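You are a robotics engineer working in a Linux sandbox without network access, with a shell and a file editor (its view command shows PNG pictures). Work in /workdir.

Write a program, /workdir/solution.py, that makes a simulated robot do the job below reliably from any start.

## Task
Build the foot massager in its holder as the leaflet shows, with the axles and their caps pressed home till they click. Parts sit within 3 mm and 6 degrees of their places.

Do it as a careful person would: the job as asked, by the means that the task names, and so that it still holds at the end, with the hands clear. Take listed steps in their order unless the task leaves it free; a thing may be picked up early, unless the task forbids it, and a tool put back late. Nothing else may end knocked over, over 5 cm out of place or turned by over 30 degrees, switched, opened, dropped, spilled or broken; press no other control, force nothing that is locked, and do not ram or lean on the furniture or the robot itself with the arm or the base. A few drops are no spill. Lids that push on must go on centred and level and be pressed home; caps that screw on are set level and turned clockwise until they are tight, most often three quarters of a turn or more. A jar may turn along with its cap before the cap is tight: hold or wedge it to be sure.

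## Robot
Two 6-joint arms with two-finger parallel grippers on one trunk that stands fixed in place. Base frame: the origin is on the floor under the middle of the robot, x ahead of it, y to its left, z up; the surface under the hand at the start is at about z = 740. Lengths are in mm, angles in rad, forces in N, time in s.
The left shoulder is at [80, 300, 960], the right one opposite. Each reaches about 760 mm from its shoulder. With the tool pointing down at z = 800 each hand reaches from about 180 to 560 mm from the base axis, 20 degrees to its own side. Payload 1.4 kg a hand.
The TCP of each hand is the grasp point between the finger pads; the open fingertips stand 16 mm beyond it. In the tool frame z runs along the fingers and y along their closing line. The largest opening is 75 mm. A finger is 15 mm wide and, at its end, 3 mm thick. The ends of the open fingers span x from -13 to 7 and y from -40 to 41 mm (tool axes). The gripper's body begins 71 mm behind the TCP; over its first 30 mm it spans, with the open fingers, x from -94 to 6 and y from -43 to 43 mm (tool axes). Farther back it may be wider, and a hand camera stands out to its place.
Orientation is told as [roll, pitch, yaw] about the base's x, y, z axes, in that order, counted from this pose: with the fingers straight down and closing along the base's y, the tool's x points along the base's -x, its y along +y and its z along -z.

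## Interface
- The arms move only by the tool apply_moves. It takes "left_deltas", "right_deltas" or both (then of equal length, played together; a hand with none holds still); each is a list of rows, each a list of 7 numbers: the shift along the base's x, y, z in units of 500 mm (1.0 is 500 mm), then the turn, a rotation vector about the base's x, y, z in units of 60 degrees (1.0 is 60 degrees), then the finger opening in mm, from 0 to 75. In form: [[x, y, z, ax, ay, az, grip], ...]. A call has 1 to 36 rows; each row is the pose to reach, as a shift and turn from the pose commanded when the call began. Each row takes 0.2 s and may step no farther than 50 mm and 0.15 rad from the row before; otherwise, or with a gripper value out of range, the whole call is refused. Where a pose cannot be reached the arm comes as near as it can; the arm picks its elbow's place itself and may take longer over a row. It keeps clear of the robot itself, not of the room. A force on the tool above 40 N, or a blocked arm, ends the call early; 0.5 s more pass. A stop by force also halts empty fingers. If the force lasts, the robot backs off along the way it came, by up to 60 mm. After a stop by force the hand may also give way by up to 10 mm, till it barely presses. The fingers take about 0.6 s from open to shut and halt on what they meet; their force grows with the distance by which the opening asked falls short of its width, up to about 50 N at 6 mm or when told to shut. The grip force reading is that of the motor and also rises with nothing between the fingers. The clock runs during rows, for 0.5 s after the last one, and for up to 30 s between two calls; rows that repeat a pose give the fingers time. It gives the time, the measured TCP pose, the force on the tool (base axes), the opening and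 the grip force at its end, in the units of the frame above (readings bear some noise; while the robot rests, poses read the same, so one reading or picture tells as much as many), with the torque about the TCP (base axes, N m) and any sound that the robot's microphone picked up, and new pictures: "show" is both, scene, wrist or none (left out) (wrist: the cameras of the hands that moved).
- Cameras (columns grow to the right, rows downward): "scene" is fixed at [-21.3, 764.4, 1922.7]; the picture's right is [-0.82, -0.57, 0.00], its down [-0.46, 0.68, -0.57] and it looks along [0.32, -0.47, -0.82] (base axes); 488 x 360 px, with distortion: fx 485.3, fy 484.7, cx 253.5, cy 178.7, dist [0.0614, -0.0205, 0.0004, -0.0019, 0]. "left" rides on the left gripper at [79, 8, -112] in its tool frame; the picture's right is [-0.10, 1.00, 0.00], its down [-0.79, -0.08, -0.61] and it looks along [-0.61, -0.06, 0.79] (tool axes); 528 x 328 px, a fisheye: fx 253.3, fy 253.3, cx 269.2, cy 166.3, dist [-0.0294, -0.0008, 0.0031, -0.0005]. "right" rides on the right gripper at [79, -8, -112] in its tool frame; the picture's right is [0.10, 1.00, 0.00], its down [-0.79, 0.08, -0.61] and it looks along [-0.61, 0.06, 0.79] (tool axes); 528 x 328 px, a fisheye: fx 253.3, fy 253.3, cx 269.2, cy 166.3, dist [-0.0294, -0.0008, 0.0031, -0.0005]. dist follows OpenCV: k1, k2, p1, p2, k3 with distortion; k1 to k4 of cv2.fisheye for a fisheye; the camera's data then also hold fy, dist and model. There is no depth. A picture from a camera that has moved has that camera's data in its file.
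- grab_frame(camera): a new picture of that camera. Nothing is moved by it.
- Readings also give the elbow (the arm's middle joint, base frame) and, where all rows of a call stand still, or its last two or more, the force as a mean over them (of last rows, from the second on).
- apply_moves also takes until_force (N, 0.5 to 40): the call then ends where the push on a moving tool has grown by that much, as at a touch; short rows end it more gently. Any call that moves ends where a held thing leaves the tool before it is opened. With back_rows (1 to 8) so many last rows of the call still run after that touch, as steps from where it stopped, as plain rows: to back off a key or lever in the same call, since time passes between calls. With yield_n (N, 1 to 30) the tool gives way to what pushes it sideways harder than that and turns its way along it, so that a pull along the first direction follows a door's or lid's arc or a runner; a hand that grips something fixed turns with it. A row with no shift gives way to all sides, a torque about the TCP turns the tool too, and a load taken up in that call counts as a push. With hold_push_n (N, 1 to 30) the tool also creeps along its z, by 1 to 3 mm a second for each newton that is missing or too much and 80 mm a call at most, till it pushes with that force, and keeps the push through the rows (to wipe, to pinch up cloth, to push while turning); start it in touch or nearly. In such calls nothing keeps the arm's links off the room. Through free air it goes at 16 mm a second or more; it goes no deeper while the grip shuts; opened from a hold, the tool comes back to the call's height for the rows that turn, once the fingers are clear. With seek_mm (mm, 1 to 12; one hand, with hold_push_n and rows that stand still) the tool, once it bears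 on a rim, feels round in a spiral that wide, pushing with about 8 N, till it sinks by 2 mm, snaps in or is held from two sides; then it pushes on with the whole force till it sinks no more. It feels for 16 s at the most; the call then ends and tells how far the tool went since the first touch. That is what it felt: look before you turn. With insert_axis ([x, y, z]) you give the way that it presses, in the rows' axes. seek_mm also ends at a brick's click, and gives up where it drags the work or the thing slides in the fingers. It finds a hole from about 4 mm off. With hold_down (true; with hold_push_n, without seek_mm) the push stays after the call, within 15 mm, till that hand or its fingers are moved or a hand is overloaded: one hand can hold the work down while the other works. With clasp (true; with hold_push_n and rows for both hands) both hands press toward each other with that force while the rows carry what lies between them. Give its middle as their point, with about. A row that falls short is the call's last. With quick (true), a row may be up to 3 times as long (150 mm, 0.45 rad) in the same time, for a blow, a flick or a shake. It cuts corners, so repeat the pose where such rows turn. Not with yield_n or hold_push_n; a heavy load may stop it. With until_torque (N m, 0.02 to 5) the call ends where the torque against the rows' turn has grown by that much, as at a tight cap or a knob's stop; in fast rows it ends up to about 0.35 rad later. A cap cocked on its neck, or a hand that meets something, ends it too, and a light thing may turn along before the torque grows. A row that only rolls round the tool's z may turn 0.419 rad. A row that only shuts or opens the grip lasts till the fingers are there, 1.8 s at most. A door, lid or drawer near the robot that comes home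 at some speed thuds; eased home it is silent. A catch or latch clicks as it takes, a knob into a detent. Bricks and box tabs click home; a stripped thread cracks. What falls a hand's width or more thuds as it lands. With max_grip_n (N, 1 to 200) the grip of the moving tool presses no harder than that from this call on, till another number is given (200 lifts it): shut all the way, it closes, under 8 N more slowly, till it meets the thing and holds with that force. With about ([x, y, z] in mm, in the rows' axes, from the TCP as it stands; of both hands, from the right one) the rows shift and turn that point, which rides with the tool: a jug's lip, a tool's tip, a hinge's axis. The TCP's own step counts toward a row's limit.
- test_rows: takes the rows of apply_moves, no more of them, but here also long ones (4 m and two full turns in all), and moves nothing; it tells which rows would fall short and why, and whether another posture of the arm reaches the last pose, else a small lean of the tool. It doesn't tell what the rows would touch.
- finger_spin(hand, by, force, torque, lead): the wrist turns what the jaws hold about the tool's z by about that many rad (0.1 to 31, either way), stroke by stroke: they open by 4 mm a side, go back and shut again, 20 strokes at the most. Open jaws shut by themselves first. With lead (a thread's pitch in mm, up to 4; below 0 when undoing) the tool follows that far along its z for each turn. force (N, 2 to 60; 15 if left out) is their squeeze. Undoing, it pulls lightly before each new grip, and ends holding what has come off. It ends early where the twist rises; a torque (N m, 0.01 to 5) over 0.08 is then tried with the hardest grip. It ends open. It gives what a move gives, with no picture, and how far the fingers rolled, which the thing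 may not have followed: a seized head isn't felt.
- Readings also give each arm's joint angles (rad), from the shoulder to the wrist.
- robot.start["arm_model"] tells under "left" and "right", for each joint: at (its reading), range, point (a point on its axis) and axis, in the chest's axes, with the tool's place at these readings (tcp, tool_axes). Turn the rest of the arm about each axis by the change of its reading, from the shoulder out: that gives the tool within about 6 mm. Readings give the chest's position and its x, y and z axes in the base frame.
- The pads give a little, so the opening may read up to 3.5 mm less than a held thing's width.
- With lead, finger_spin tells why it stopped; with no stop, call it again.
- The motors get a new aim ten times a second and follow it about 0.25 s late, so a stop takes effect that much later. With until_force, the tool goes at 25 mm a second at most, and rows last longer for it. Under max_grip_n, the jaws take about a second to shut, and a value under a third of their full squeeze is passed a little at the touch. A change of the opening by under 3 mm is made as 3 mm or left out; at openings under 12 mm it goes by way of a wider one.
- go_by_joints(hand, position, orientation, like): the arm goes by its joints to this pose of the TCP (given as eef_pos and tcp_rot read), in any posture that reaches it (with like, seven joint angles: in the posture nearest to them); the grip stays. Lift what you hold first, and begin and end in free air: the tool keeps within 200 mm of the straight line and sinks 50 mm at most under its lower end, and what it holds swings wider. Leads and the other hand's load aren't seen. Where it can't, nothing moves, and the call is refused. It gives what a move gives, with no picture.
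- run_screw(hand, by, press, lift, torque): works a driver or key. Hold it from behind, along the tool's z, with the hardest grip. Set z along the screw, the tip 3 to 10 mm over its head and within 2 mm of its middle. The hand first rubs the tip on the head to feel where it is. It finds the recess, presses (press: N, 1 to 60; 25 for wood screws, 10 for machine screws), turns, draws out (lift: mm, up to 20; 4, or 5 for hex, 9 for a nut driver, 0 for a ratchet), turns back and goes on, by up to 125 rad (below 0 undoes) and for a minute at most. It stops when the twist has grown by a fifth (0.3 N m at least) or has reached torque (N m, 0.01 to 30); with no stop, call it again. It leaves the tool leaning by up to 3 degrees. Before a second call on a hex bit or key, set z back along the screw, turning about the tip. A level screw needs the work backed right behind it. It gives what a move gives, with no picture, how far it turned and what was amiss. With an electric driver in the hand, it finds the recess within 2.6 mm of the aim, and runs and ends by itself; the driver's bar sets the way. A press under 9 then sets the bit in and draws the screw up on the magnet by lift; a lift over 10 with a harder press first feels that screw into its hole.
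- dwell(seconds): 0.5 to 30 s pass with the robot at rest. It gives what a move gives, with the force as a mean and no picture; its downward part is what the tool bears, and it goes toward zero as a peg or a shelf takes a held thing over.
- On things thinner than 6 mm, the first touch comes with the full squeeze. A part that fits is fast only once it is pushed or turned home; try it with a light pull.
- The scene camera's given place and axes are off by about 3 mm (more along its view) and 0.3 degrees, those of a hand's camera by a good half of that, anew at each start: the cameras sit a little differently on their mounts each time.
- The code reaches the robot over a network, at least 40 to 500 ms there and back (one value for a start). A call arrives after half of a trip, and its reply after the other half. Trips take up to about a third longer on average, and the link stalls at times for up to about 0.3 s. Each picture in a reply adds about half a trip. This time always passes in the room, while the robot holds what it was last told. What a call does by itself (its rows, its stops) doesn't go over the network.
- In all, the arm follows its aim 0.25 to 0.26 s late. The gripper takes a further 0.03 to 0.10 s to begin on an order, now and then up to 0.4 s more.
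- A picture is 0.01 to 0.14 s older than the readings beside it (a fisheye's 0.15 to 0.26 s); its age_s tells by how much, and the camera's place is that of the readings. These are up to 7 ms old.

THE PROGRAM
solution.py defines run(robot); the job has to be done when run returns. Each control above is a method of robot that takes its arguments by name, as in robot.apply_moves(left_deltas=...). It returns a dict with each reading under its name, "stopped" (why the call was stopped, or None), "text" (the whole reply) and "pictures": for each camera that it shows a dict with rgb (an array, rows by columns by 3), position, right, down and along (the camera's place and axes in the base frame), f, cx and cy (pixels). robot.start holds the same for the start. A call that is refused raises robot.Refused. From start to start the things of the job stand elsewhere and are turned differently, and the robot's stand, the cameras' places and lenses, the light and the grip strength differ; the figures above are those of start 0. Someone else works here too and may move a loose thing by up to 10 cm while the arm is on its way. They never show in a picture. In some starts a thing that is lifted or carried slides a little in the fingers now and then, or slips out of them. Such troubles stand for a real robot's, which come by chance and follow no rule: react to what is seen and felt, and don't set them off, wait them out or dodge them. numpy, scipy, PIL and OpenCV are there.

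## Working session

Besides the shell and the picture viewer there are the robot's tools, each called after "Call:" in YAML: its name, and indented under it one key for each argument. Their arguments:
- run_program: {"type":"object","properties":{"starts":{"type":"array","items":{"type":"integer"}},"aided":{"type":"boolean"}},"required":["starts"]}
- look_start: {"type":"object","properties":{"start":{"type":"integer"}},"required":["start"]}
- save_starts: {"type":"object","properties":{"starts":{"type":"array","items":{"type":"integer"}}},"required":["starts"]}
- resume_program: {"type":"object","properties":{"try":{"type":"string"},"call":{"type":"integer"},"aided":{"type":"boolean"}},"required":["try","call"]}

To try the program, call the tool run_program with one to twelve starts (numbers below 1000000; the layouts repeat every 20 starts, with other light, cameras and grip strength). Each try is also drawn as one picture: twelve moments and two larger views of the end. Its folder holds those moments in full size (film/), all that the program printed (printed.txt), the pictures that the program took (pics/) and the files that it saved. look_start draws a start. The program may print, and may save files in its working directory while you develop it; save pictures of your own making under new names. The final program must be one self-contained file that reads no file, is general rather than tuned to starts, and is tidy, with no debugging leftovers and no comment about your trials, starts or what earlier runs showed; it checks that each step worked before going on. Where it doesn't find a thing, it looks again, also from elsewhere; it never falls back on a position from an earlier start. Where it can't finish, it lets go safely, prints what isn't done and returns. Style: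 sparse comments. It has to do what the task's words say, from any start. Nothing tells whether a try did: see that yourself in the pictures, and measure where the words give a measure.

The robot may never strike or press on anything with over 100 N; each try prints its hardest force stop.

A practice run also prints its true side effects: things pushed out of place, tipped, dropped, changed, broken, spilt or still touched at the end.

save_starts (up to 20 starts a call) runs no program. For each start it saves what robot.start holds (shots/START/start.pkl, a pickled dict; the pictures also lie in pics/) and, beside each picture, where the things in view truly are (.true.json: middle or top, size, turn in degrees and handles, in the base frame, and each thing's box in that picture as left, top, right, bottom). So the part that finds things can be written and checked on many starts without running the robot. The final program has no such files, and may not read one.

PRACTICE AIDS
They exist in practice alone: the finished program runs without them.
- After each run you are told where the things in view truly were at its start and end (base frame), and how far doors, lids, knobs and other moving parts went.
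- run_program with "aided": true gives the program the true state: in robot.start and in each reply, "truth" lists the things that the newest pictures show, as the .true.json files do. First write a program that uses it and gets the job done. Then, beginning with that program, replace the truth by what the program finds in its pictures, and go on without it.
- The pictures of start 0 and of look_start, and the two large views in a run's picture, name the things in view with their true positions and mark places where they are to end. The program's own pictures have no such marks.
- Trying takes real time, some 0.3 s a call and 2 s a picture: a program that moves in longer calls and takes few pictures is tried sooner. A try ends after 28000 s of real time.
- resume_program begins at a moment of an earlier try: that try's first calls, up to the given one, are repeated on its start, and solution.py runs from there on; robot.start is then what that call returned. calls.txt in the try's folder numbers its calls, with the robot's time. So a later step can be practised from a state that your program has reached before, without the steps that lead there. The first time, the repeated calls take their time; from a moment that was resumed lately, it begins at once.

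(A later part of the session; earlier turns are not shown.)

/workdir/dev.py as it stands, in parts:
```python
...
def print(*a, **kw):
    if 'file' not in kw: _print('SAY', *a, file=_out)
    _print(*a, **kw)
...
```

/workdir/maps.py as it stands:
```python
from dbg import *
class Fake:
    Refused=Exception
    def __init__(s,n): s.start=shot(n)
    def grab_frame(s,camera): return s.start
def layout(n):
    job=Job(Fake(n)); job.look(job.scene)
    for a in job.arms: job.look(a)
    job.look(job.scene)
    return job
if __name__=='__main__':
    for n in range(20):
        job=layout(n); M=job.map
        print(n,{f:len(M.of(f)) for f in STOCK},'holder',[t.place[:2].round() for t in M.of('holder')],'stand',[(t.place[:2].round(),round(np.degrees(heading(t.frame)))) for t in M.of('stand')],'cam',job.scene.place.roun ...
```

```bash
cd /workdir && cat src/70_rig.py; cat dev.py exp4.py build.py
```

```text
JERK = np.array([0.001, 0.002, 0.002, 0.002, 0.0015, 0.002])
ASTRAY = np.r_[0.1 * FAULT_SPREAD, np.repeat([3, 0.012], 3)]


class Rig:
    """The robot with its map: looking, and moving clear of what is known."""

    def __init__(self, robot):
        self.robot, self.map, self.sounds = robot, Map(), ""
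        self.arms = self.map.arms = [Arm(side, robot.start) for side in ("left", "right")]
        for arm in self.arms:
            self.map.add(arm, np.r_[FAULT_SPREAD, WOBBLE])
        self.scene = self.map.add(Thing(None, camera_frame(robot.start["pictures"]["scene"])), np.repeat([4, 0.006], 3))
        self.holder, self.draw = None, np.random.default_rng(0)

    def other(self, arm):
        return self.arms[arm is self.arms[0]]

    def view(self, mount):
        if mount is self.scene:
            return View(self.robot.grab_frame(camera="scene")["pictures"]["scene"], mount, np.eye(4))
        picture = self.robot.grab_frame(camera=mount.side)["pictures"][mount.side]
        crept = camera_frame(picture) @ inverse(mount.camera)
        if norm(gap(crept, mount.reading) * np.repeat([1, 300], 3)) > 2:
            mount.reckon(crept, mount.q)
        return View(picture, mount, mount.camera)

    def measure(self, *mounts):
        views = [self.view(mount) for mount in mounts]
        self.map.fit(views, astray=[(arm, ASTRAY) for arm in self.arms if arm in mounts])
        return views

    def look(self, mount):
        """Takes a picture and brings the map up to date: what it gainsays goes, and what is new is added."""
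        view, = self.measure(mount)
        if mount is not self.scene and not self.trusts(view):
            return
        for thing in [thing for thing in self.map.things if not thing.parent and thing is not self.holder]:
            thing.strikes = 0 if thing.support > 0.5 else thing.strikes + (thing.shown > 20 and thing.support < 0.3)
            if (thing.gainsaid or thing.strikes > 2) and thing.kind is not LEAFLET:
                toppled = thing.fallen or self.map.lost and thing.seen > 2 and thing.kind is not STAND
                (self.map.lose if toppled else self.map.remove)(thing)
        self.map.restock(view)
        self.map.detect(view)
        if self.map.of("holder") and not self.map.of("leaflet"):
            self.map.find_leaflet(view, self.map.of("holder")[0])

    def trusts(self, view):
        votes = [1 if thing.support > 0.5 and thing.clash < 0.1 else -1 if thing.gainsaid else 0
                 for thing in view.things if thing.parent not in self.arms]
        return sum(votes) >= 0 and np.trace(self.map.vagueness(view.mount)[1][3:, 3:]) < 0.015 ** 2

    def order(self, arm, aim, control, **arguments):
        try:
            reply = getattr(self.robot, control)(**arguments)
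        except self.robot.Refused as why:
            raise Trouble(f"a move was refused ({why})") from why
        short = reply["stopped"] or ("out of reach" if "out of reach" in reply["text"] else None)
        before, arm.aim = arm.reading, aim
        for each in self.arms:
            each.read(reply)
        share = 0.97 * np.exp(-norm(gap(arm.reading, before) * SELF_SPAN) / 150)
        arm.wobble *= share
        arm.nudge(np.zeros(len(arm.index)))
        self.map.fade(arm.index[-6:], share)
        self.map.loosen(arm, np.r_[0 * FAULT_SPREAD, WOBBLE * np.sqrt(1 - share ** 2)])
        self.sounds += str(reply.get("heard", ""))
        if short:
            for each in self.arms:
                each.aim, each.adrift = each.q.copy(), True
            raise Trouble(f"the {arm.side} arm was stopped ({short})")

    def send(self, arm, aims, rest=1):
        for each in self.arms:
            if each.adrift:
                self.anchor(each)
        rows = arm.rows(aims)
        self.order(arm, aims[-1], "apply_moves", **{arm.side + "_deltas": rows + rows[-1:] * rest})

    def anchor(self, arm):
        """After a stop the commanded pose of neither arm is known; a move on the spot sets it anew."""
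        frame = arm.forward(arm.q)
        with contextlib.suppress(Trouble):
            self.order(arm, arm.q.copy(), "go_by_joints", hand=arm.side, position=frame[:3, 3].tolist(),
                       orientation=Rotation.from_matrix(frame[:3, :3] @ DOWN).as_euler("xyz").tolist(),
                       like=np.insert(arm.q, 2, 0).tolist())
        arm.adrift = False

    def ease(self, arm):
        self.send(arm, arm.spaced(np.array([arm.aim, arm.q]), 15))

    def drive(self, arm, postures, pace=30):
        aims = arm.spaced(arm.aims(postures), pace)
        for part in np.array_split(aims, (len(aims) + 32) // 33):
            self.send(arm, part)
            lag = arm.aim - arm.q
            if np.any(np.abs(lag) > 2 * arm.drag(arm.q) + 0.025) and norm(arm.jacobian(arm.q) @ lag * SELF_SPAN) > 17:
                self.ease(arm)
                raise Trouble(f"the {arm.side} arm was held back")

    def glide(self, arm, goal, pace=15):
        """Moves the hand straight to the goal, or as far as it reaches."""
        postures = arm.line(goal)
        postures = postures[np.cumprod(arm.leeway(postures) > min(arm.leeway(arm.angles) - 0.005, 0.03)) > 0]
        if len(postures):
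            self.drive(arm, postures, pace)

    def settle(self, arm, goal, point, slack, along=None):
        """Edges the hand on, with the fewest joints, until its point (tool frame) is within slack of the goal's.

        What lies along the given step counts only as height. Tells how many moves it took.
        """
        sets = grid(*[(0, 1)] * 6)[1:]
        count = np.eye(6) if along is None else np.eye(6) - np.outer(along / along[2] - np.eye(6)[2], np.eye(6)[2])
        for moves in range(14):
            measure = count @ lever(arm.frame[:3, :3] @ point) / slack[:, None]
            miss = measure @ gap(goal, arm.frame)
            if norm(miss) < 1 + 0.07 * moves:
                return moves
            slope = measure @ arm.jacobian(arm.q)
            steps = sets * (np.linalg.pinv(slope * sets[:, None]) @ miss)
            cost = norm(steps @ slope.T - miss) ** 2 + sets @ (norm(slope.T) * JERK) ** 2
            step = steps[cost.argmin()]
            step, before = step * min(1, 0.02 / np.abs(step).max()), arm.q
            self.send(arm, arm.pulse(step), rest=0)
            arm.learn(step, arm.q - before)
        if norm((miss * slack)[:2]) > 7:
            raise Trouble(f"the {arm.side} arm does not get to its place")
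        return moves

    def grip(self, arm, opening):
        arm.grip = float(opening)
        try:
            self.send(arm, arm.aim[None])
        except Trouble:
            self.send(arm, arm.aim[None])

    def clearance(self, arm, q, opening, load=None, skip=(), extra=(), alone=False, floor=TABLE):
        """For each posture, the least distance of the arm and its load from anything else."""
        centres, radii = arm.balls(q, int(opening), load)
        low = (radii < 5) | (np.arange(len(radii)) >= len(radii) - (0 if load is None else len(load)))
        least = (centres[..., 2] - radii + 12 * low).min(1) - floor
        blocks = [(thing.frame, thing.kind.block) for thing in self.map.things
                  if thing not in skip and thing.parent not in (self.arms if alone else [arm])]
        for frame, block in [*blocks, *extra, *FIXTURES]:
            back = inverse(frame)
            rough = block_distance(carry(back, centres[:, UPPER_BALLS::12]), block).min(1)
            near = rough < least.clip(max=60) + 150
            if near.any():
                room = block_distance(carry(back, centres[near, UPPER_BALLS:]), block) - radii[UPPER_BALLS:]
                least[near] = np.minimum(least[near], room.min(1))
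        if not alone:
            other = self.other(arm)
            theirs, sizes = other.balls(other.angles, int(other.width))
            big = sizes > 8.5
            theirs, sizes = np.vstack([theirs[big], other.frame[:3, 3]]), np.r_[sizes[big], 25 + other.width / 2]
            big = radii > 4
            rough = cdist(centres[:, :UPPER_BALLS + 16].reshape(-1, 3), theirs[::4]).reshape(len(q), -1).min(1)
            for k in np.flatnonzero(rough < 290):
                least[k] = min(least[k], (cdist(centres[k, big], theirs) - sizes - radii[big, None]).min() - 42)
        return least

    def route(self, arm, goal):
        """Postures that lead to the goal, by way of at most three others, with room to spare."""
        start, load = arm.angles, arm.load_balls()
        ends = self.clearance(arm, np.array([start, goal]), arm.width, load, floor=TABLE + 30)

        def eased(q, top):
            frame = arm.forward(q)
            rise, (share, choice) = max(top - frame[2, 3], 0) * UP, self.draw.random(2)
            if choice < 0.35:
                return arm.backward(shifted(frame, choice * rise - (30 + 120 * share) * frame[:3, 2]))
            return arm.backward(shifted(frame, rise + 260 * share ** 2 * unit((arm.base - frame[:3, 3]) * [1, 1, 0])))

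        options = [[]]
        for _ in range(150):
            top = self.draw.uniform(830, 1130)
            vias = [eased(start, top), eased(goal, top)]
            waist = self.draw.normal((start[0] + goal[0]) / 2, 0.3)
            perch = self.perch(arm, np.degrees(waist), np.degrees(goal[5] / 2))
            options += [vias, [vias[0]], [vias[1]], [(vias[0] + vias[1]) / 2], [vias[0], perch, vias[1]]]
        options = [np.array([start, *(via.clip(JOINT_LOW + 0.08, JOINT_HIGH - 0.08) for via in vias), goal])
                   for vias in options]
        spans = [norm(np.diff(corners, axis=0) * [450, 450, 350, 220, 180, 130]) for corners in options]
        best, best_room = None, -1e9
        order = np.argsort([span.sum() + 40 * len(span) for span in spans])
        for k in order[np.unique(np.r_[0, np.linspace(0, len(order) - 1, 90)].astype(int))]:
            way = np.r_[0, np.cumsum(spans[k] + 1e-6)]
            marks = np.union1d(np.linspace(0, way[-1], int(way[-1] / 22) + 2), way)
            postures = np.stack([np.interp(marks, way, joint) for joint in options[k].T], 1)
            wanted = np.minimum(np.minimum(ends[0] + 0.12 * marks, ends[1] + 0.12 * (way[-1] - marks)) - 1.5, 28)
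            room = (self.clearance(arm, postures, arm.width, load, floor=TABLE + 30) - wanted).min()
            if room > best_room:
                best, best_room = postures[1:], room
            if room > 0:
                break
        if best_room < -8:
            raise Blocked(f"the {arm.side} arm has no free way")
        return best

    def travel(self, arm, goal):
        """Moves the arm to a posture; the other one makes way if it has to."""
        try:
            postures = self.route(arm, goal)
        except Blocked:
            self.park(self.other(arm))
            postures = self.route(arm, goal)
        self.drive(arm, postures)

    def park(self, arm, waist=-25):
        if np.abs(arm.angles - self.perch(arm, waist)).max() < 0.05:
            return
        try:
            self.drive(arm, self.route(arm, self.perch(arm, waist)))
        except Blocked:
            for each in (self.other(arm), arm):
                self.drive(each, self.route(each, self.perch(each, waist if each is arm else -25)))

    def asides(self, arm):
        """Two perches, well apart, that hide the least of the table from the scene camera."""
        waists = np.arange(-80, 21, 10)
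        spots = grid(np.arange(220, 641, 35), np.arange(-560, 561, 40), (TABLE + 20,))
        centres, radii = arm.balls(np.array([self.perch(arm, waist) for waist in waists]), 75)
        misses = norm(np.cross(centres[:, radii > 10, None] - self.scene.place, unit(spots - self.scene.place)))
        covered = (misses < radii[radii > 10, None] + 10).any(1)
        hidden = covered @ np.exp(-(spots[:, 1] / 450) ** 2) + np.abs(waists + 25) / 50
        best = waists[hidden.argmin()]
        return best, waists[(hidden + 1e3 * (np.abs(waists - best) < 45)).argmin()]

    def perch(self, arm, waist, roll=0.0):
        """A high posture near the shoulder, turned toward the middle by waist."""
        q = arm.backward(pose(arm.base + [270, 0, 85], tool(0, 14)))
        return q + np.radians([waist, 0, 0, 0, 0, roll])

    @staticmethod
    def apart(arm, q, avoid):
        centres, radii = arm.balls(q, int(arm.width))
        return all((cdist(centres, theirs) - sizes - radii[:, None]).min() > 75 for theirs, sizes in avoid)

    def observe(self, arm, targets, worth, avoid=()):
        """Takes the camera to the free place of most worth that shows all the targets, if there is one."""
        q = self.draw.uniform([-1.2, -0.6, 0.7, 0, 0.9, -1.85], [1.5, 1.3, 2.8, 1.45, 2.25, 1.85], (40000, 6))
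        q[:, 3] = np.pi - q[:, 1] - q[:, 2] - q[:, 3]
        q = np.vstack([arm.angles, q[arm.leeway(q) > 0.1]])
        cameras = arm.truly(q) @ arm.camera
        eyes = cameras[:, None, :3, 3]
        rays = unit((targets - eyes) @ cameras[:, :3, :3])
        shows = (rays[..., 2] > 0.64) & (rays[..., 1] > -0.5) & ((rays[..., 1] < -0.06) | (np.abs(rays[..., 0]) > 0.6))
        order = np.flatnonzero((shows & ~shelved(eyes, targets - eyes)).all(1))
        order = order[np.argsort(-worth(eyes[order, 0]) - 0.7 * (order == 0))][:600]
        free = (k for k in order if self.apart(arm, q[k], avoid) and self.clearance(arm, q[k:k + 1], arm.width)[0] > 25)
        for k in itertools.islice(free, 4):
            try:
                if k:
                    self.drive(arm, self.route(arm, q[k]))
                    self.ease(arm)
                return True
            except Blocked:
                pass
        return False
# ---- development aids (never part of the final program)
import pickle, time
np.set_printoptions(precision=2, suppress=True, linewidth=200)
_out = open('log.txt', 'w', buffering=1)
def log(*a): print(*a, file=_out)
def overlay(M, view, k=2):
    M.stage(view)
    im = cv2.resize(np.clip(view.rgb[..., ::-1], 0, 255).astype(np.uint8), None, fx=k, fy=k, interpolation=cv2.INTER_CUBIC)
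    for t in view.things:
        c = (0, 255, 0) if t.kind in (RIBBED, END) else (255, 255, 0) if t.kind in (KNOBBED, RAIL) else (255, 0, 255)
        if t.clash > .15: c = (0, 0, 255)
        for h in t.hulls() + [carry(t.frame, h) for h in t.kind.holes]:
            p = view.project(outline(h, view.eye, 0.005)[0])
            for a in np.rint(((p + .5) * k - .5) * 8).astype(np.int32)[::2]: cv2.circle(im, tuple(map(int, a)), 4, c, -1, cv2.LINE_AA, 3)
    return im
CAP_CALLS, CAP_WALL = 1100, 4200
class Spy:
    def __init__(s, robot):
        s.r, s.start, s.Refused, s.n, s.last = robot, robot.start, robot.Refused, 0, robot.start
    def __getattr__(s, name):
        def call(**kw):
            if s.n > CAP_CALLS or time.time() - T0 > CAP_WALL: raise RuntimeError('ABORT')
            o = getattr(s.r, name)(**kw); s.n += 1
            if name != 'grab_frame': s.last = o
            if 'truth' in o: s.truth = o['truth']
            extra = [l for l in o['text'].split('\n') if l and not l.startswith(('left_', 'right_', 'clock', 'chest', 'left joints', 'right joints', 'stops so'))] if name != 'grab_frame' else []
            extra += [k for k in o if not k.startswith(('left', 'right', 'clock', 'chest', 'text', 'stopped', 'pictures', 'truth', 'heard', 'stops so'))] if name != 'grab_frame' else []
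            if extra or o.get('stopped'): log('   #%d' % s.n, extra)
            return o
        return call
_measure = Rig.measure
def measure(self, *mounts, **kw):
    t0 = time.process_time()
    before = [m.frame.copy() for m in mounts]
    views = _measure(self, *mounts, **kw)
    for v, b in zip(views, before):
        name = getattr(v.mount, 'side', 'scene')
        cv2.imwrite('o%03d_%s.jpg' % (self.robot.n, name), overlay(self.map, v), [cv2.IMWRITE_JPEG_QUALITY, 85])
        g = gap(v.mount.frame, b); load = getattr(v.mount, 'load', None)
        log('  look #%d %s moved %s %.2fdeg sup %s %s %.1fs' % (self.robot.n, name, g[:3].round(1), np.degrees(norm(g[3:])),
              ''.join('%d' % min(9, t.support * 10) for t in v.things), '' if not load else 'load %s %s %.2f' % (load.local[:3, 3].round(1), (load.local[:3, 2] * 57).round(1), load.support), time.process_time() - t0))
    return views
Rig.measure = measure
_look = Rig.look
def look(self, mount):
    old = set(self.map.things)
    views = _look(self, mount)
    text = ''.join(' +%s%s%s' % (t.kind.name[:3], t.place[:2].round(), '%s%.2f' % (t.frame[:3, 2], t.support) if t.fallen else '') for t in self.map.things if t not in old) + ''.join(' -%s%s' % (t.kind.name[:3], t.place[:2].round()) for t in old if t not in self.map.things)
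    if text: log('  MAP #%d' % self.robot.n, text if len(text) < 200 else len(self.map.things))
    return views
Rig.look = look

_settle = Rig.settle
def settle(self, arm, goal, point, slack, *more):
    n = self.robot.n; miss = lambda: (lever(arm.frame[:3, :3] @ point) @ gap(goal, arm.frame)) * [1, 1, 1, 57, 57, 57]
    m0 = miss(); ok = _settle(self, arm, goal, point, slack, *more)
    log('  settle #%d' % self.robot.n, ok, self.robot.n - n, 'calls', m0.round(1), '->', miss().round(1))
    return ok
Rig.settle = settle

_send = Rig.send
TRACE = []
def send(self, arm, aims, *a, **kw):
    q0, a0 = arm.q.copy(), arm.aim.copy()
    try: return _send(self, arm, aims, *a, **kw)
    finally:
        print(self.robot.n, arm.side, len(aims), 'daim', ((arm.aim - a0) * 1000).round(1), 'dq', ((arm.q - q0) * 1000).round(1), 'lag', ((arm.aim - arm.q) * 1000).round(), 'F', arm.force, 'tau', tau(self, arm), 'q', arm.q, file=_moves)
_moves = open('moves.txt', 'w', buffering=1)
Rig.send = send

def tau(job, arm):
    o = job.robot.last
    return -arm.jacobian(arm.q).T @ np.r_[np.array(o.get(arm.side + '_mean force', o[arm.side + '_force'])) / 1000, o[arm.side + '_moment']]

T0 = time.time()
KINDS = dict(RIBBED=RIBBED, KNOBBED=KNOBBED, END=END, RAIL=RAIL, CAP=CAP, AXLE=AXLE, HOLDER=HOLDER, STAND=STAND, LEAFLET=LEAFLET)
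def checkpoint(job):
    log('CHECKPOINT', job.robot.n, 'clock', job.robot.last['clock'], 'wall %.0f cpu %.0f' % (time.time() - T0, time.process_time()))
    def enc(o):
        if isinstance(o, Kind): return ('kind', [k for k, v in KINDS.items() if v is o][0])
        if isinstance(o, Spy): return ('robot',)
        if type(o).__name__ in ('Job', 'Map', 'Arm', 'Thing', 'Seat', 'Planner'):
            if id(o) not in table: table[id(o)] = None; table[id(o)] = (type(o).__name__, {k: enc(v) for k, v in vars(o).items()})
            return ('obj', id(o))
        if isinstance(o, list): return ('list', [enc(v) for v in o])
        return ('raw', o)
    table = {}; root = enc(job)
    pickle.dump((root, table, job.robot.n), open('state%04d.pkl' % job.robot.n, 'wb'))
def restore(path, robot):
    root, table, n = pickle.load(open(path, 'rb') if isinstance(path, str) else path)
    objs = {k: object.__new__(globals()[c]) for k, (c, _) in table.items()}
    def dec(e): return KINDS[e[1]] if e[0] == 'kind' else robot if e[0] == 'robot' else objs[e[1]] if e[0] == 'obj' else [dec(v) for v in e[1]] if e[0] == 'list' else e[1]
    for k, (c, v) in table.items(): vars(objs[k]).update({a: dec(b) for a, b in v.items()})
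    if robot: robot.n = n
    for o in objs.values():
        for a, b in {'Thing': dict(fallen=False, examined=False), 'Map': dict(lost=[]), 'Job': dict(slips=0, sought=0),
                     'Seat': dict(misses=0, hover=60.0 if getattr(o, 'kind', 0) is AXLE else 30.0)}.get(type(o).__name__, {}).items(): vars(o).setdefault(a, b)
    return dec(root)

def wrap(cls, name, after=None, before=None):
    inner = getattr(cls, name)
    def outer(self, *a, **kw):
        if before: before(self, *a)
        out = inner(self, *a, **kw)
        if after: after(self, out, *a)
        return out
    setattr(cls, name, outer)
wrap(Job, 'advance', before=lambda j, seat: checkpoint(j))
wrap(Job, 'set_aside', before=lambda j, part: (checkpoint(j), log('ASIDE', part.kind.name, part.place.round())))
wrap(Job, 'take', lambda j, o, arm, *a: log('  width', arm.width, 'in hand', arm.load.local[:3, 3], arm.load.local[:3, 2], round(arm.load.support, 2)))
wrap(Planner, 'fetch', lambda p, o, parts, seat, *a: log('PLAN #%d' % p.rig.robot.n, seat, o[0].side, o[1].place.round(), o[2][:3, 2]))
wrap(Planner, 'deliver', lambda p, o, arm, *a: o[0] == 'fit' or log('RELAY', o[0], o[0] == 'leave' and (o[1] @ arm.load.local)[:3, 3].round()))
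wrap(Planner, 'meeting', lambda p, o, arm, *a: log('MEET', o[0][:3, 3].round(), o[0][:3, 2], o[1][:3, 3].round(), o[1][:3, 2]))
wrap(Job, 'survey', lambda j, o: log('SURVEY #%d' % j.robot.n, {f: len(j.map.of(f)) for f in [*STOCK, 'leaflet']}, sum(t.kind is RIBBED for t in j.map.things)))
Job.off = lambda j, arm, seat: carry(inverse(j.mouth(seat)), arm.load.place).round(1)
Job.offp = lambda j, arm, seat: carry(inverse(j.mouth(seat, True)), arm.load.place)[:2].round(1)
wrap(Job, 'dip', lambda j, o, arm, seat, *a: log('  dipped #%d' % j.robot.n, j.off(arm, seat), j.offp(arm, seat), 'F', arm.force))
wrap(Job, 'true_up', lambda j, o, arm, seat: j.robot.n > j.n0 and log('  trued #%d' % j.robot.n, j.robot.n - j.n0, j.offp(arm, seat), 'F', arm.force), before=lambda j, *a: setattr(j, 'n0', j.robot.n))
wrap(Planner, 'take_over', lambda p, o, part: log('TAKEOVER', o[1].side, o[0][:3, 2]))
wrap(Job, 'attach', before=lambda j, arm, seat, eyes: setattr(Job, 'seat', seat))
wrap(Job, 'press', lambda j, o, arm, *a: log('  pressed #%d' % j.robot.n, o, arm.might(arm.q[None]), j.off(arm, j.seat), j.offp(arm, j.seat), lean(arm.load.frame).round(1), 'F', arm.force))
wrap(Job, 'inspect', lambda j, o, step: log('  seated', *[str(j.offset(s).round(1)) + '%.1f' % s.part.support for s in step if s.part], '' if step[0].kind is AXLE else 'tips ' + ' '.join(str(j.offset(s)[:2].round(1)) for s in j.steps[0])))
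wrap(Job, 'redo', before=lambda j, seat: log('REDO #%d' % j.robot.n, seat, j.offset(seat).round(1)))
wrap(Map, 'register', lambda M, o, views, body, spread: o and log('  registered', getattr(body, 'side', 'thing'), o[1][:3].round(1), np.degrees(o[1][3:]).round(1)))
_print = print
def print(*a, **kw):
    if 'file' not in kw: _print('SAY', *a, file=_out)
    _print(*a, **kw)
PULSES = open('pulses.txt', 'w', buffering=1)
def _pulse(arm, o, step): arm.lastpulse = (arm.q.copy(), arm.aim - arm.q, o[1] - arm.q)
wrap(Arm, 'pulse', _pulse)
wrap(Arm, 'learn', before=lambda arm, step, went: _print(arm.sign, *np.r_[np.concatenate(arm.lastpulse), step, went, arm.drag(arm.q), arm.weight(arm.q)].round(5), file=PULSES))
SHADE = open('shade.txt', 'w', buffering=1)
def _judge(M, o, view, thing):
    if thing.kind.family in SHADES and not thing.parent and (M.bare(view, thing, 2.5) or 0) < 0.15 and unit(view.eye - thing.place)[2] > 0.6:
        points, outward = outline(thing.hulls()[0], view.eye, 2.0 / view.focal[0])
        top = thing.hulls()[0].mean(0); top[2] = 2 * top[2] - TABLE
        inner, outer = view.project(top + (points - top) * [0.55, 0.55, 0]), view.project(points + 12 * outward)
        clear = (view.pick(view.blue | ~view.valid, inner, 1) == 0) & (view.pick(view.robot, inner) == 0) & (view.pick(view.crowd, inner) == 1)
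        cl = view.pick(view.blue, outer) > 0
        if clear.sum() > 5 and cl.sum() > 5:
            own = [np.percentile(view.pick(view.rgb[..., k], inner)[clear], 60) for k in range(3)]
            cloth = [np.percentile(view.pick(view.rgb[..., k], outer)[cl], 70) for k in range(3)]
            _print(id(thing), thing.kind.family, getattr(view.mount, 'side', 'scene'), *thing.place[:2].round(), round(norm(view.eye - thing.place)), *np.round(own + cloth), *np.median(view.rgb[view.blue], 0).round(), file=SHADE)
wrap(Map, 'judge', _judge)
def run(robot):
    import traceback
    job = restore(STATE, Spy(robot)) if 'STATE' in globals() else Job(Spy(robot))
    try:
        try: job.build(); print('DONE')
        except Trouble as e: log(traceback.format_exc()); print('FAILED', e)
        job.withdraw()
    except Exception as e:
        log(traceback.format_exc()); print('FAILED', e)
    log('END wall %.0f cpu %.0f' % (time.time() - T0, time.process_time()))
import glob,sys,base64,zlib
def source(upto='99'):
    return '\n\n\n'.join(open(f).read().strip('\n') for f in sorted(glob.glob('/workdir/src/*.py')) if f.split('/')[-1][:2]<=upto)+'\n'
if __name__=='__main__':
    s=source()
    for extra in sys.argv[1:]:
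        if extra.endswith('.pkl'): s+='\n\nimport base64,zlib,io\nSTATE=io.BytesIO(zlib.decompress(base64.b64decode(%r)))\n'%base64.b64encode(zlib.compress(open(extra,'rb').read()))
        else: s+='\n\n'+open(extra).read()
    open('/workdir/solution.py','w').write(s)
    compile(s,'solution.py','exec')
    open('/workdir/lib.py','w').write(source())
    print(len(s.split('\n')),'lines')
```

```bash
cd /workdir && cat off.py | head -40; cat dry.py | head -70; python3 - <<'E'
import json,glob
for f in sorted(glob.glob('runs/038_start59/pics/*.json')):
    n=int(f.split('/')[-1].split('_')[0])
    if 330<n<440:
        j=json.load(open(f)); print(f.split('/')[-1],[round(x) for x in j['position']],end=' | ')
E
```

```text
# offline access to a run: pictures by call number, checkpoints
from dbg import *
import glob,re,os
KINDS = dict(RIBBED=RIBBED, KNOBBED=KNOBBED, END=END, RAIL=RAIL, CAP=CAP, AXLE=AXLE, HOLDER=HOLDER, STAND=STAND, LEAFLET=LEAFLET)
def restore(path, robot=None):
    root, table, n = pickle.load(open(path, 'rb'))
    objs = {k: object.__new__(getattr(L,c)) for k, (c, _) in table.items()}
    def dec(e): return KINDS[e[1]] if e[0] == 'kind' else robot if e[0] == 'robot' else objs[e[1]] if e[0] == 'obj' else [dec(v) for v in e[1]] if e[0] == 'list' else e[1]
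    for k, (c, v) in table.items(): vars(objs[k]).update({a: dec(b) for a, b in v.items()})
    job=dec(root)
    if hasattr(job,'work'):
        job.holder=job.work.parent; job.failures=0; job.seats=[s for st in job.steps for s in st]
        for t in job.map.things:
            t.tries=0
            if t.parent is job.work: t.parent=job.holder
    return job
class Run:
    def __init__(s,run,start):
        s.dir=f'/workdir/runs/{int(run):03d}_start{start}'
        grabs=[int(l.split()[0]) for l in open(s.dir+'/calls.txt') if 'grab_frame' in l]
        pics=sorted([f for f in glob.glob(s.dir+'/pics/*.png') if '/000_' not in f],key=lambda f:int(os.path.basename(f).split('_')[0]))
        s.pics=dict(zip(grabs[-len(pics):],pics)); s.states=sorted(int(f[-8:-4]) for f in glob.glob(s.dir+'/state*.pkl'))
        from an10 import parse
        s.moves=parse(s.dir+'/moves.txt')
    def cam(s,n): return s.pics[n].split('_')[-1][:-4]
    def pic(s,n):
        p=json.load(open(s.pics[n][:-3]+'json')); p['rgb']=cv2.imread(s.pics[n])[...,::-1].copy(); return p
    def job(s,n): return restore(s.dir+'/state%04d.pkl'%max(k for k in s.states if k<=n))
    def pose_arms(s,job,n):
        for arm in job.arms:
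            m=[m for m in s.moves if m[1]==arm.side and m[0]<=n]
            if m:
                arm.aim=m[-1][8]+m[-1][5]/1000; arm.lag=m[-1][5]/1000; arm.reckon(arm.forward(m[-1][8]),m[-1][8])
    def view(s,job,n):
        p=s.pic(n); c=s.cam(n)
        if c=='scene': return View(p,job.scene,np.eye(4))
        arm=job.arms[c=='right']; reading=camera_frame(p)@inverse(arm.camera); q=arm.backward(reading)
        arm.aim=q+getattr(arm,'lag',0); arm.wobble*=0; arm.reckon(reading,q)
        job.map.fade(arm.index[-6:],0); job.map.loosen(arm,np.r_[0*FAULT_SPREAD,WOBBLE])
        return View(p,arm,arm.camera)
from maps import *
import sys,os
def exact(n):
    f='/tmp/layout%d.pkl'%n
    if not os.path.exists(f):
        M=layout(n).map
        keep=[(t.kind.name,t.frame) for t in M.things if t.kind in (HOLDER,STAND,CAP,LEAFLET)]
        T=truth(n)
        ax=[np.array(t['centre']) for t in T if 'axle' in t['name']]
        if not M.of('stand'):
            d=ax[1]-ax[0]; keep.append((STAND.name,standing(*ax[1][:2],np.arctan2(d[1],d[0]))))
        keep+=[(t['name'],standing(*t['centre'][:2],np.radians(t['yaw']))) for t in T if 'axle' not in t['name']]
        pickle.dump(keep,open(f,'wb'))
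    job=Job(Fake(n)); M=job.map
    K={k.name:k for k in (RIBBED,KNOBBED,END,RAIL,CAP,HOLDER,STAND,LEAFLET)}
    for name,frame in pickle.load(open(f,'rb')):
        t=M.add(Thing(K[name],frame),np.ones(6))
        if t.kind is STAND:
            for k in (-1,0,1): M.add(Thing(AXLE,pose([k*STAND_PITCH,0,8]),t),np.ones(6))
    job.holder=M.of('holder')[0]
    for a in job.arms:
        a.q=job.perch(a,-25); a.nudge(np.zeros(len(a.index)))
    return job
def draw(job,title=''):
    im=np.full((330,660,3),255,np.uint8)
    P=lambda p: np.rint(np.c_[330-p[:,1]/2,400-p[:,0]/2]).astype(np.int32)
    cv2.fillPoly(im,[P(np.array([[0,-440],[160,-440],[160,440],[0,440]]))],(200,200,200))
    for x in range(200,800,100): cv2.line(im,*map(tuple,P(np.array([[x,-700],[x,700]])).tolist()),(230,230,230))
    for y in range(-600,700,100): cv2.line(im,*map(tuple,P(np.array([[150,y],[800,y]])).tolist()),(230,230,230) if y else (180,180,180))
    col={RIBBED:(0,180,220),KNOBBED:(0,60,120),END:(0,180,220),RAIL:(0,60,120),CAP:(0,0,255),HOLDER:(0,160,0),STAND:(200,0,200),LEAFLET:(255,200,200),AXLE:(0,0,0)}
    for t in sorted(job.map.things,key=lambda t:-t.kind.block[0]):
        cv2.fillPoly(im,[cv2.convexHull(P(t.hulls()[0]))],col[t.kind])
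    cv2.putText(im,title,(5,25),0,.8,(0,0,0),2)
    return im
def move(job,parts,seat,now):
    arm,part,goal=job.plan.fetch(parts,seat,now)
    hold=inverse(goal)@part.frame; text=''
    room=job.clearance(arm,arm.posture(goal[None]),OPENING[part.kind.family],skip=[part],alone=True)[0]
    part.parent,part.local,arm.load=arm,hold,part
    try:
        action,end=job.plan.deliver(arm,seat,now)
        text+=arm.side[0]+('<%d>'%room if room<4 else '')
        if action=='pass':
            give,take=job.plan.meeting(arm,seat)
            hold=inverse(take)@give@hold; arm.load=None; arm=job.other(arm)
            part.parent,part.local,arm.load=arm,hold,part
            action,end=job.plan.deliver(arm,seat); text+='>'+arm.side[0]
    except Trouble:
        job.map.remove(part); raise
    finally: arm.load=None
    if action=='fit':
        c=job.plan.at_seat(arm,seat,inverse(hold)[None])[0][0]
        if c>1.5: text+='%d'%c
        if seat.kind in PUSH:
            m=arm.might(arm.posture(end[None]))[0]
            if m<PUSH[seat.kind]-4: text+='(%d)'%m
        part.parent,part.local=job.holder,seat.local; seat.part=part
    else: part.parent,part.local=None,end@hold
    return text
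def dry(n,shift=(0,0)):
    t0=time.process_time()
    job=exact(n); M=job.map
    for t in M.things:
        if not t.parent: t.local=shifted(t.local,np.r_[shift,0])
    if min(t.hulls()[0][:,0].min() for t in M.things)<135 or not(365<job.holder.place[0]<545 and -260<job.holder.place[1]<170): return
    out=[]
    for k in range(6):
        part=next(filter(job.plan.stranded,job.loose()),None)
        if not part: break
        at=part.place[:2].round()
333_right.json [409, -268, 1051] | 334_left.json [240, 16, 1096] | 341_right.json [408, -268, 1052] | 342_left.json [240, 16, 1096] | 350_scene.json [45, -1042, 1874] | 352_right.json [304, -318, 839] | 354_right.json [302, -317, 796] | 359_right.json [308, -317, 788] | 364_right.json [406, -316, 1044] | 365_left.json [274, -76, 1058] | 369_right.json [402, -316, 1038] | 370_left.json [274, -76, 1058] | 381_right.json [281, -138, 882] | 382_scene.json [45, -1042, 1874] | 384_right.json [396, 51, 825] | 386_right.json [394, 51, 790] | 389_right.json [396, 53, 784] | 396_right.json [486, -268, 1037] | 397_left.json [232, -93, 1138] | 401_right.json [479, -269, 1023] | 402_left.json [232, -93, 1138] | 408_right.json [484, -268, 1005] | 409_left.json [232, -93, 1138] | 411_right.json [478, -273, 1007] | 412_left.json [232, -93, 1138] | 415_right.json [483, -275, 1002] | 416_left.json [232, -93, 1138] | 422_right.json [489, -274, 1002] | 423_left.json [232, -93, 1138] | 428_right.json [489, -274, 1003] | 429_left.json [232, -93, 1138] | 433_right.json [489, -275, 1005] | 434_left.json [232, -93, 1138] | 439_right.json [490, -273, 977] | 
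```

```bash
cd /workdir && python3 - <<'E'
import json,glob,os
d='runs/038_start59'
calls=[l.split() for l in open(d+'/calls.txt')]
grabs=[(int(c[0]),float(c[1])) for c in calls if c[3]=='grab_frame']
pics=sorted([f for f in glob.glob(d+'/pics/*.png') if '/000_' not in f],key=lambda f:int(os.path.basename(f).split('_')[0]))
for (n,t),f in zip(grabs,pics):
    if 590<t<740:
        j=json.load(open(f[:-3]+'json')); print(n,t,os.path.basename(f),[round(x) for x in j['position']])
E
sed -n 70,110p dry.py
```

```text
310 593.2 350_scene.png [45, -1042, 1874]
312 599.3 352_right.png [304, -318, 839]
314 601.9 354_right.png [302, -317, 796]
319 610.4 359_right.png [308, -317, 788]
324 621.5 364_right.png [406, -316, 1044]
325 621.9 365_left.png [274, -76, 1058]
328 625.9 369_right.png [402, -316, 1038]
329 626.4 370_left.png [274, -76, 1058]
340 649.6 381_right.png [281, -138, 882]
341 650.4 382_scene.png [45, -1042, 1874]
343 654.6 384_right.png [396, 51, 825]
345 657.1 386_right.png [394, 51, 790]
348 662.2 389_right.png [396, 53, 784]
355 682.5 396_right.png [486, -268, 1037]
356 682.9 397_left.png [232, -93, 1138]
359 687.1 401_right.png [479, -269, 1023]
360 687.5 402_left.png [232, -93, 1138]
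366 697.6 408_right.png [484, -268, 1005]
367 698.0 409_left.png [232, -93, 1138]
369 701.9 411_right.png [478, -273, 1007]
370 702.3 412_left.png [232, -93, 1138]
373 706.6 415_right.png [483, -275, 1002]
374 707.0 416_left.png [232, -93, 1138]
380 717.1 422_right.png [489, -274, 1002]
381 717.5 423_left.png [232, -93, 1138]
385 723.9 428_right.png [489, -274, 1003]
386 724.4 429_left.png [232, -93, 1138]
390 730.8 433_right.png [489, -275, 1005]
391 731.2 434_left.png [232, -93, 1138]
396 739.0 439_right.png [490, -273, 977]
397 739.4 440_left.png [232, -93, 1138]
        at=part.place[:2].round()
        try: out.append('S%s'%at+move(job,[part],job.seat_for(part),False)+str(part.place[:2].round()))
        except Trouble as e: out.append('S!%s'%at)
    for step in job.steps:
        for seat in step[::-1]:
            text=''
            for k in range(4):
                try:
                    parts=job.loose(seat.kind)
                    if not parts: text+='?'; break
                    if len(parts)==1:
                        o=job.plan.obstacle(parts[0],job.loose())
                        if o: text+='O'+move(job,[o],job.seat_for(o),False)+'.'
                    text+=move(job,parts,seat,True)
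                    if seat.part: break
                except Trouble as e:
                    text+='!'+str(e)[:12]+str([p.place[:2].round().tolist() for p in parts]); break
            out.append(text)
        out.append('|')
    print(n,shift if any(shift) else '',' '.join(out),'%.0fs'%(time.process_time()-t0),flush=True)
if __name__=='__main__':
    for n in map(int,sys.argv[1:]): dry(n)
```

```bash
cd /workdir && python3 - <<'E'
import json,glob,os,cv2,numpy as np
d='runs/038_start59'
calls=[l.split() for l in open(d+'/calls.txt')]
grabs=[(int(c[0]),float(c[1])) for c in calls if c[3]=='grab_frame']
pics=sorted([f for f in glob.glob(d+'/pics/*.png') if '/000_' not in f],key=lambda f:int(os.path.basename(f).split('_')[0]))
print(len(grabs),len(pics))
tiles=[]
for (n,t),f in zip(grabs,pics):
    j=json.load(open(f[:-3]+'json'))
    if 'scene' in f and t<1005:
        im=cv2.resize(cv2.imread(f)[200:350,270:470],None,fx=1.2,fy=1.2,interpolation=cv2.INTER_CUBIC)
        cv2.putText(im,'#%d %.0fs'%(n,t),(3,16),0,.5,(255,255,255),1); tiles.append(im)
    elif 'right' in f and j['position'][1]<-400: print(n,t,os.path.basename(f),[round(x) for x in j['position']])
while len(tiles)%5: tiles.append(0*tiles[0])
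cv2.imwrite('v/m.png',np.vstack([np.hstack(tiles[i:i+5]) for i in range(0,len(tiles),5)]))
E
```

```text
173 173
19 45.2 025_right.png [272, -483, 1159]
106 216.5 130_right.png [490, -406, 817]
110 222.7 135_right.png [504, -409, 812]
233 456.8 269_right.png [488, -559, 847]
235 459.4 271_right.png [490, -556, 804]
239 466.1 275_right.png [489, -554, 792]
251 486.8 288_right.png [564, -560, 907]
466 871.9 512_right.png [458, -429, 851]
468 874.5 514_right.png [460, -430, 811]
474 884.8 520_right.png [467, -432, 800]
```

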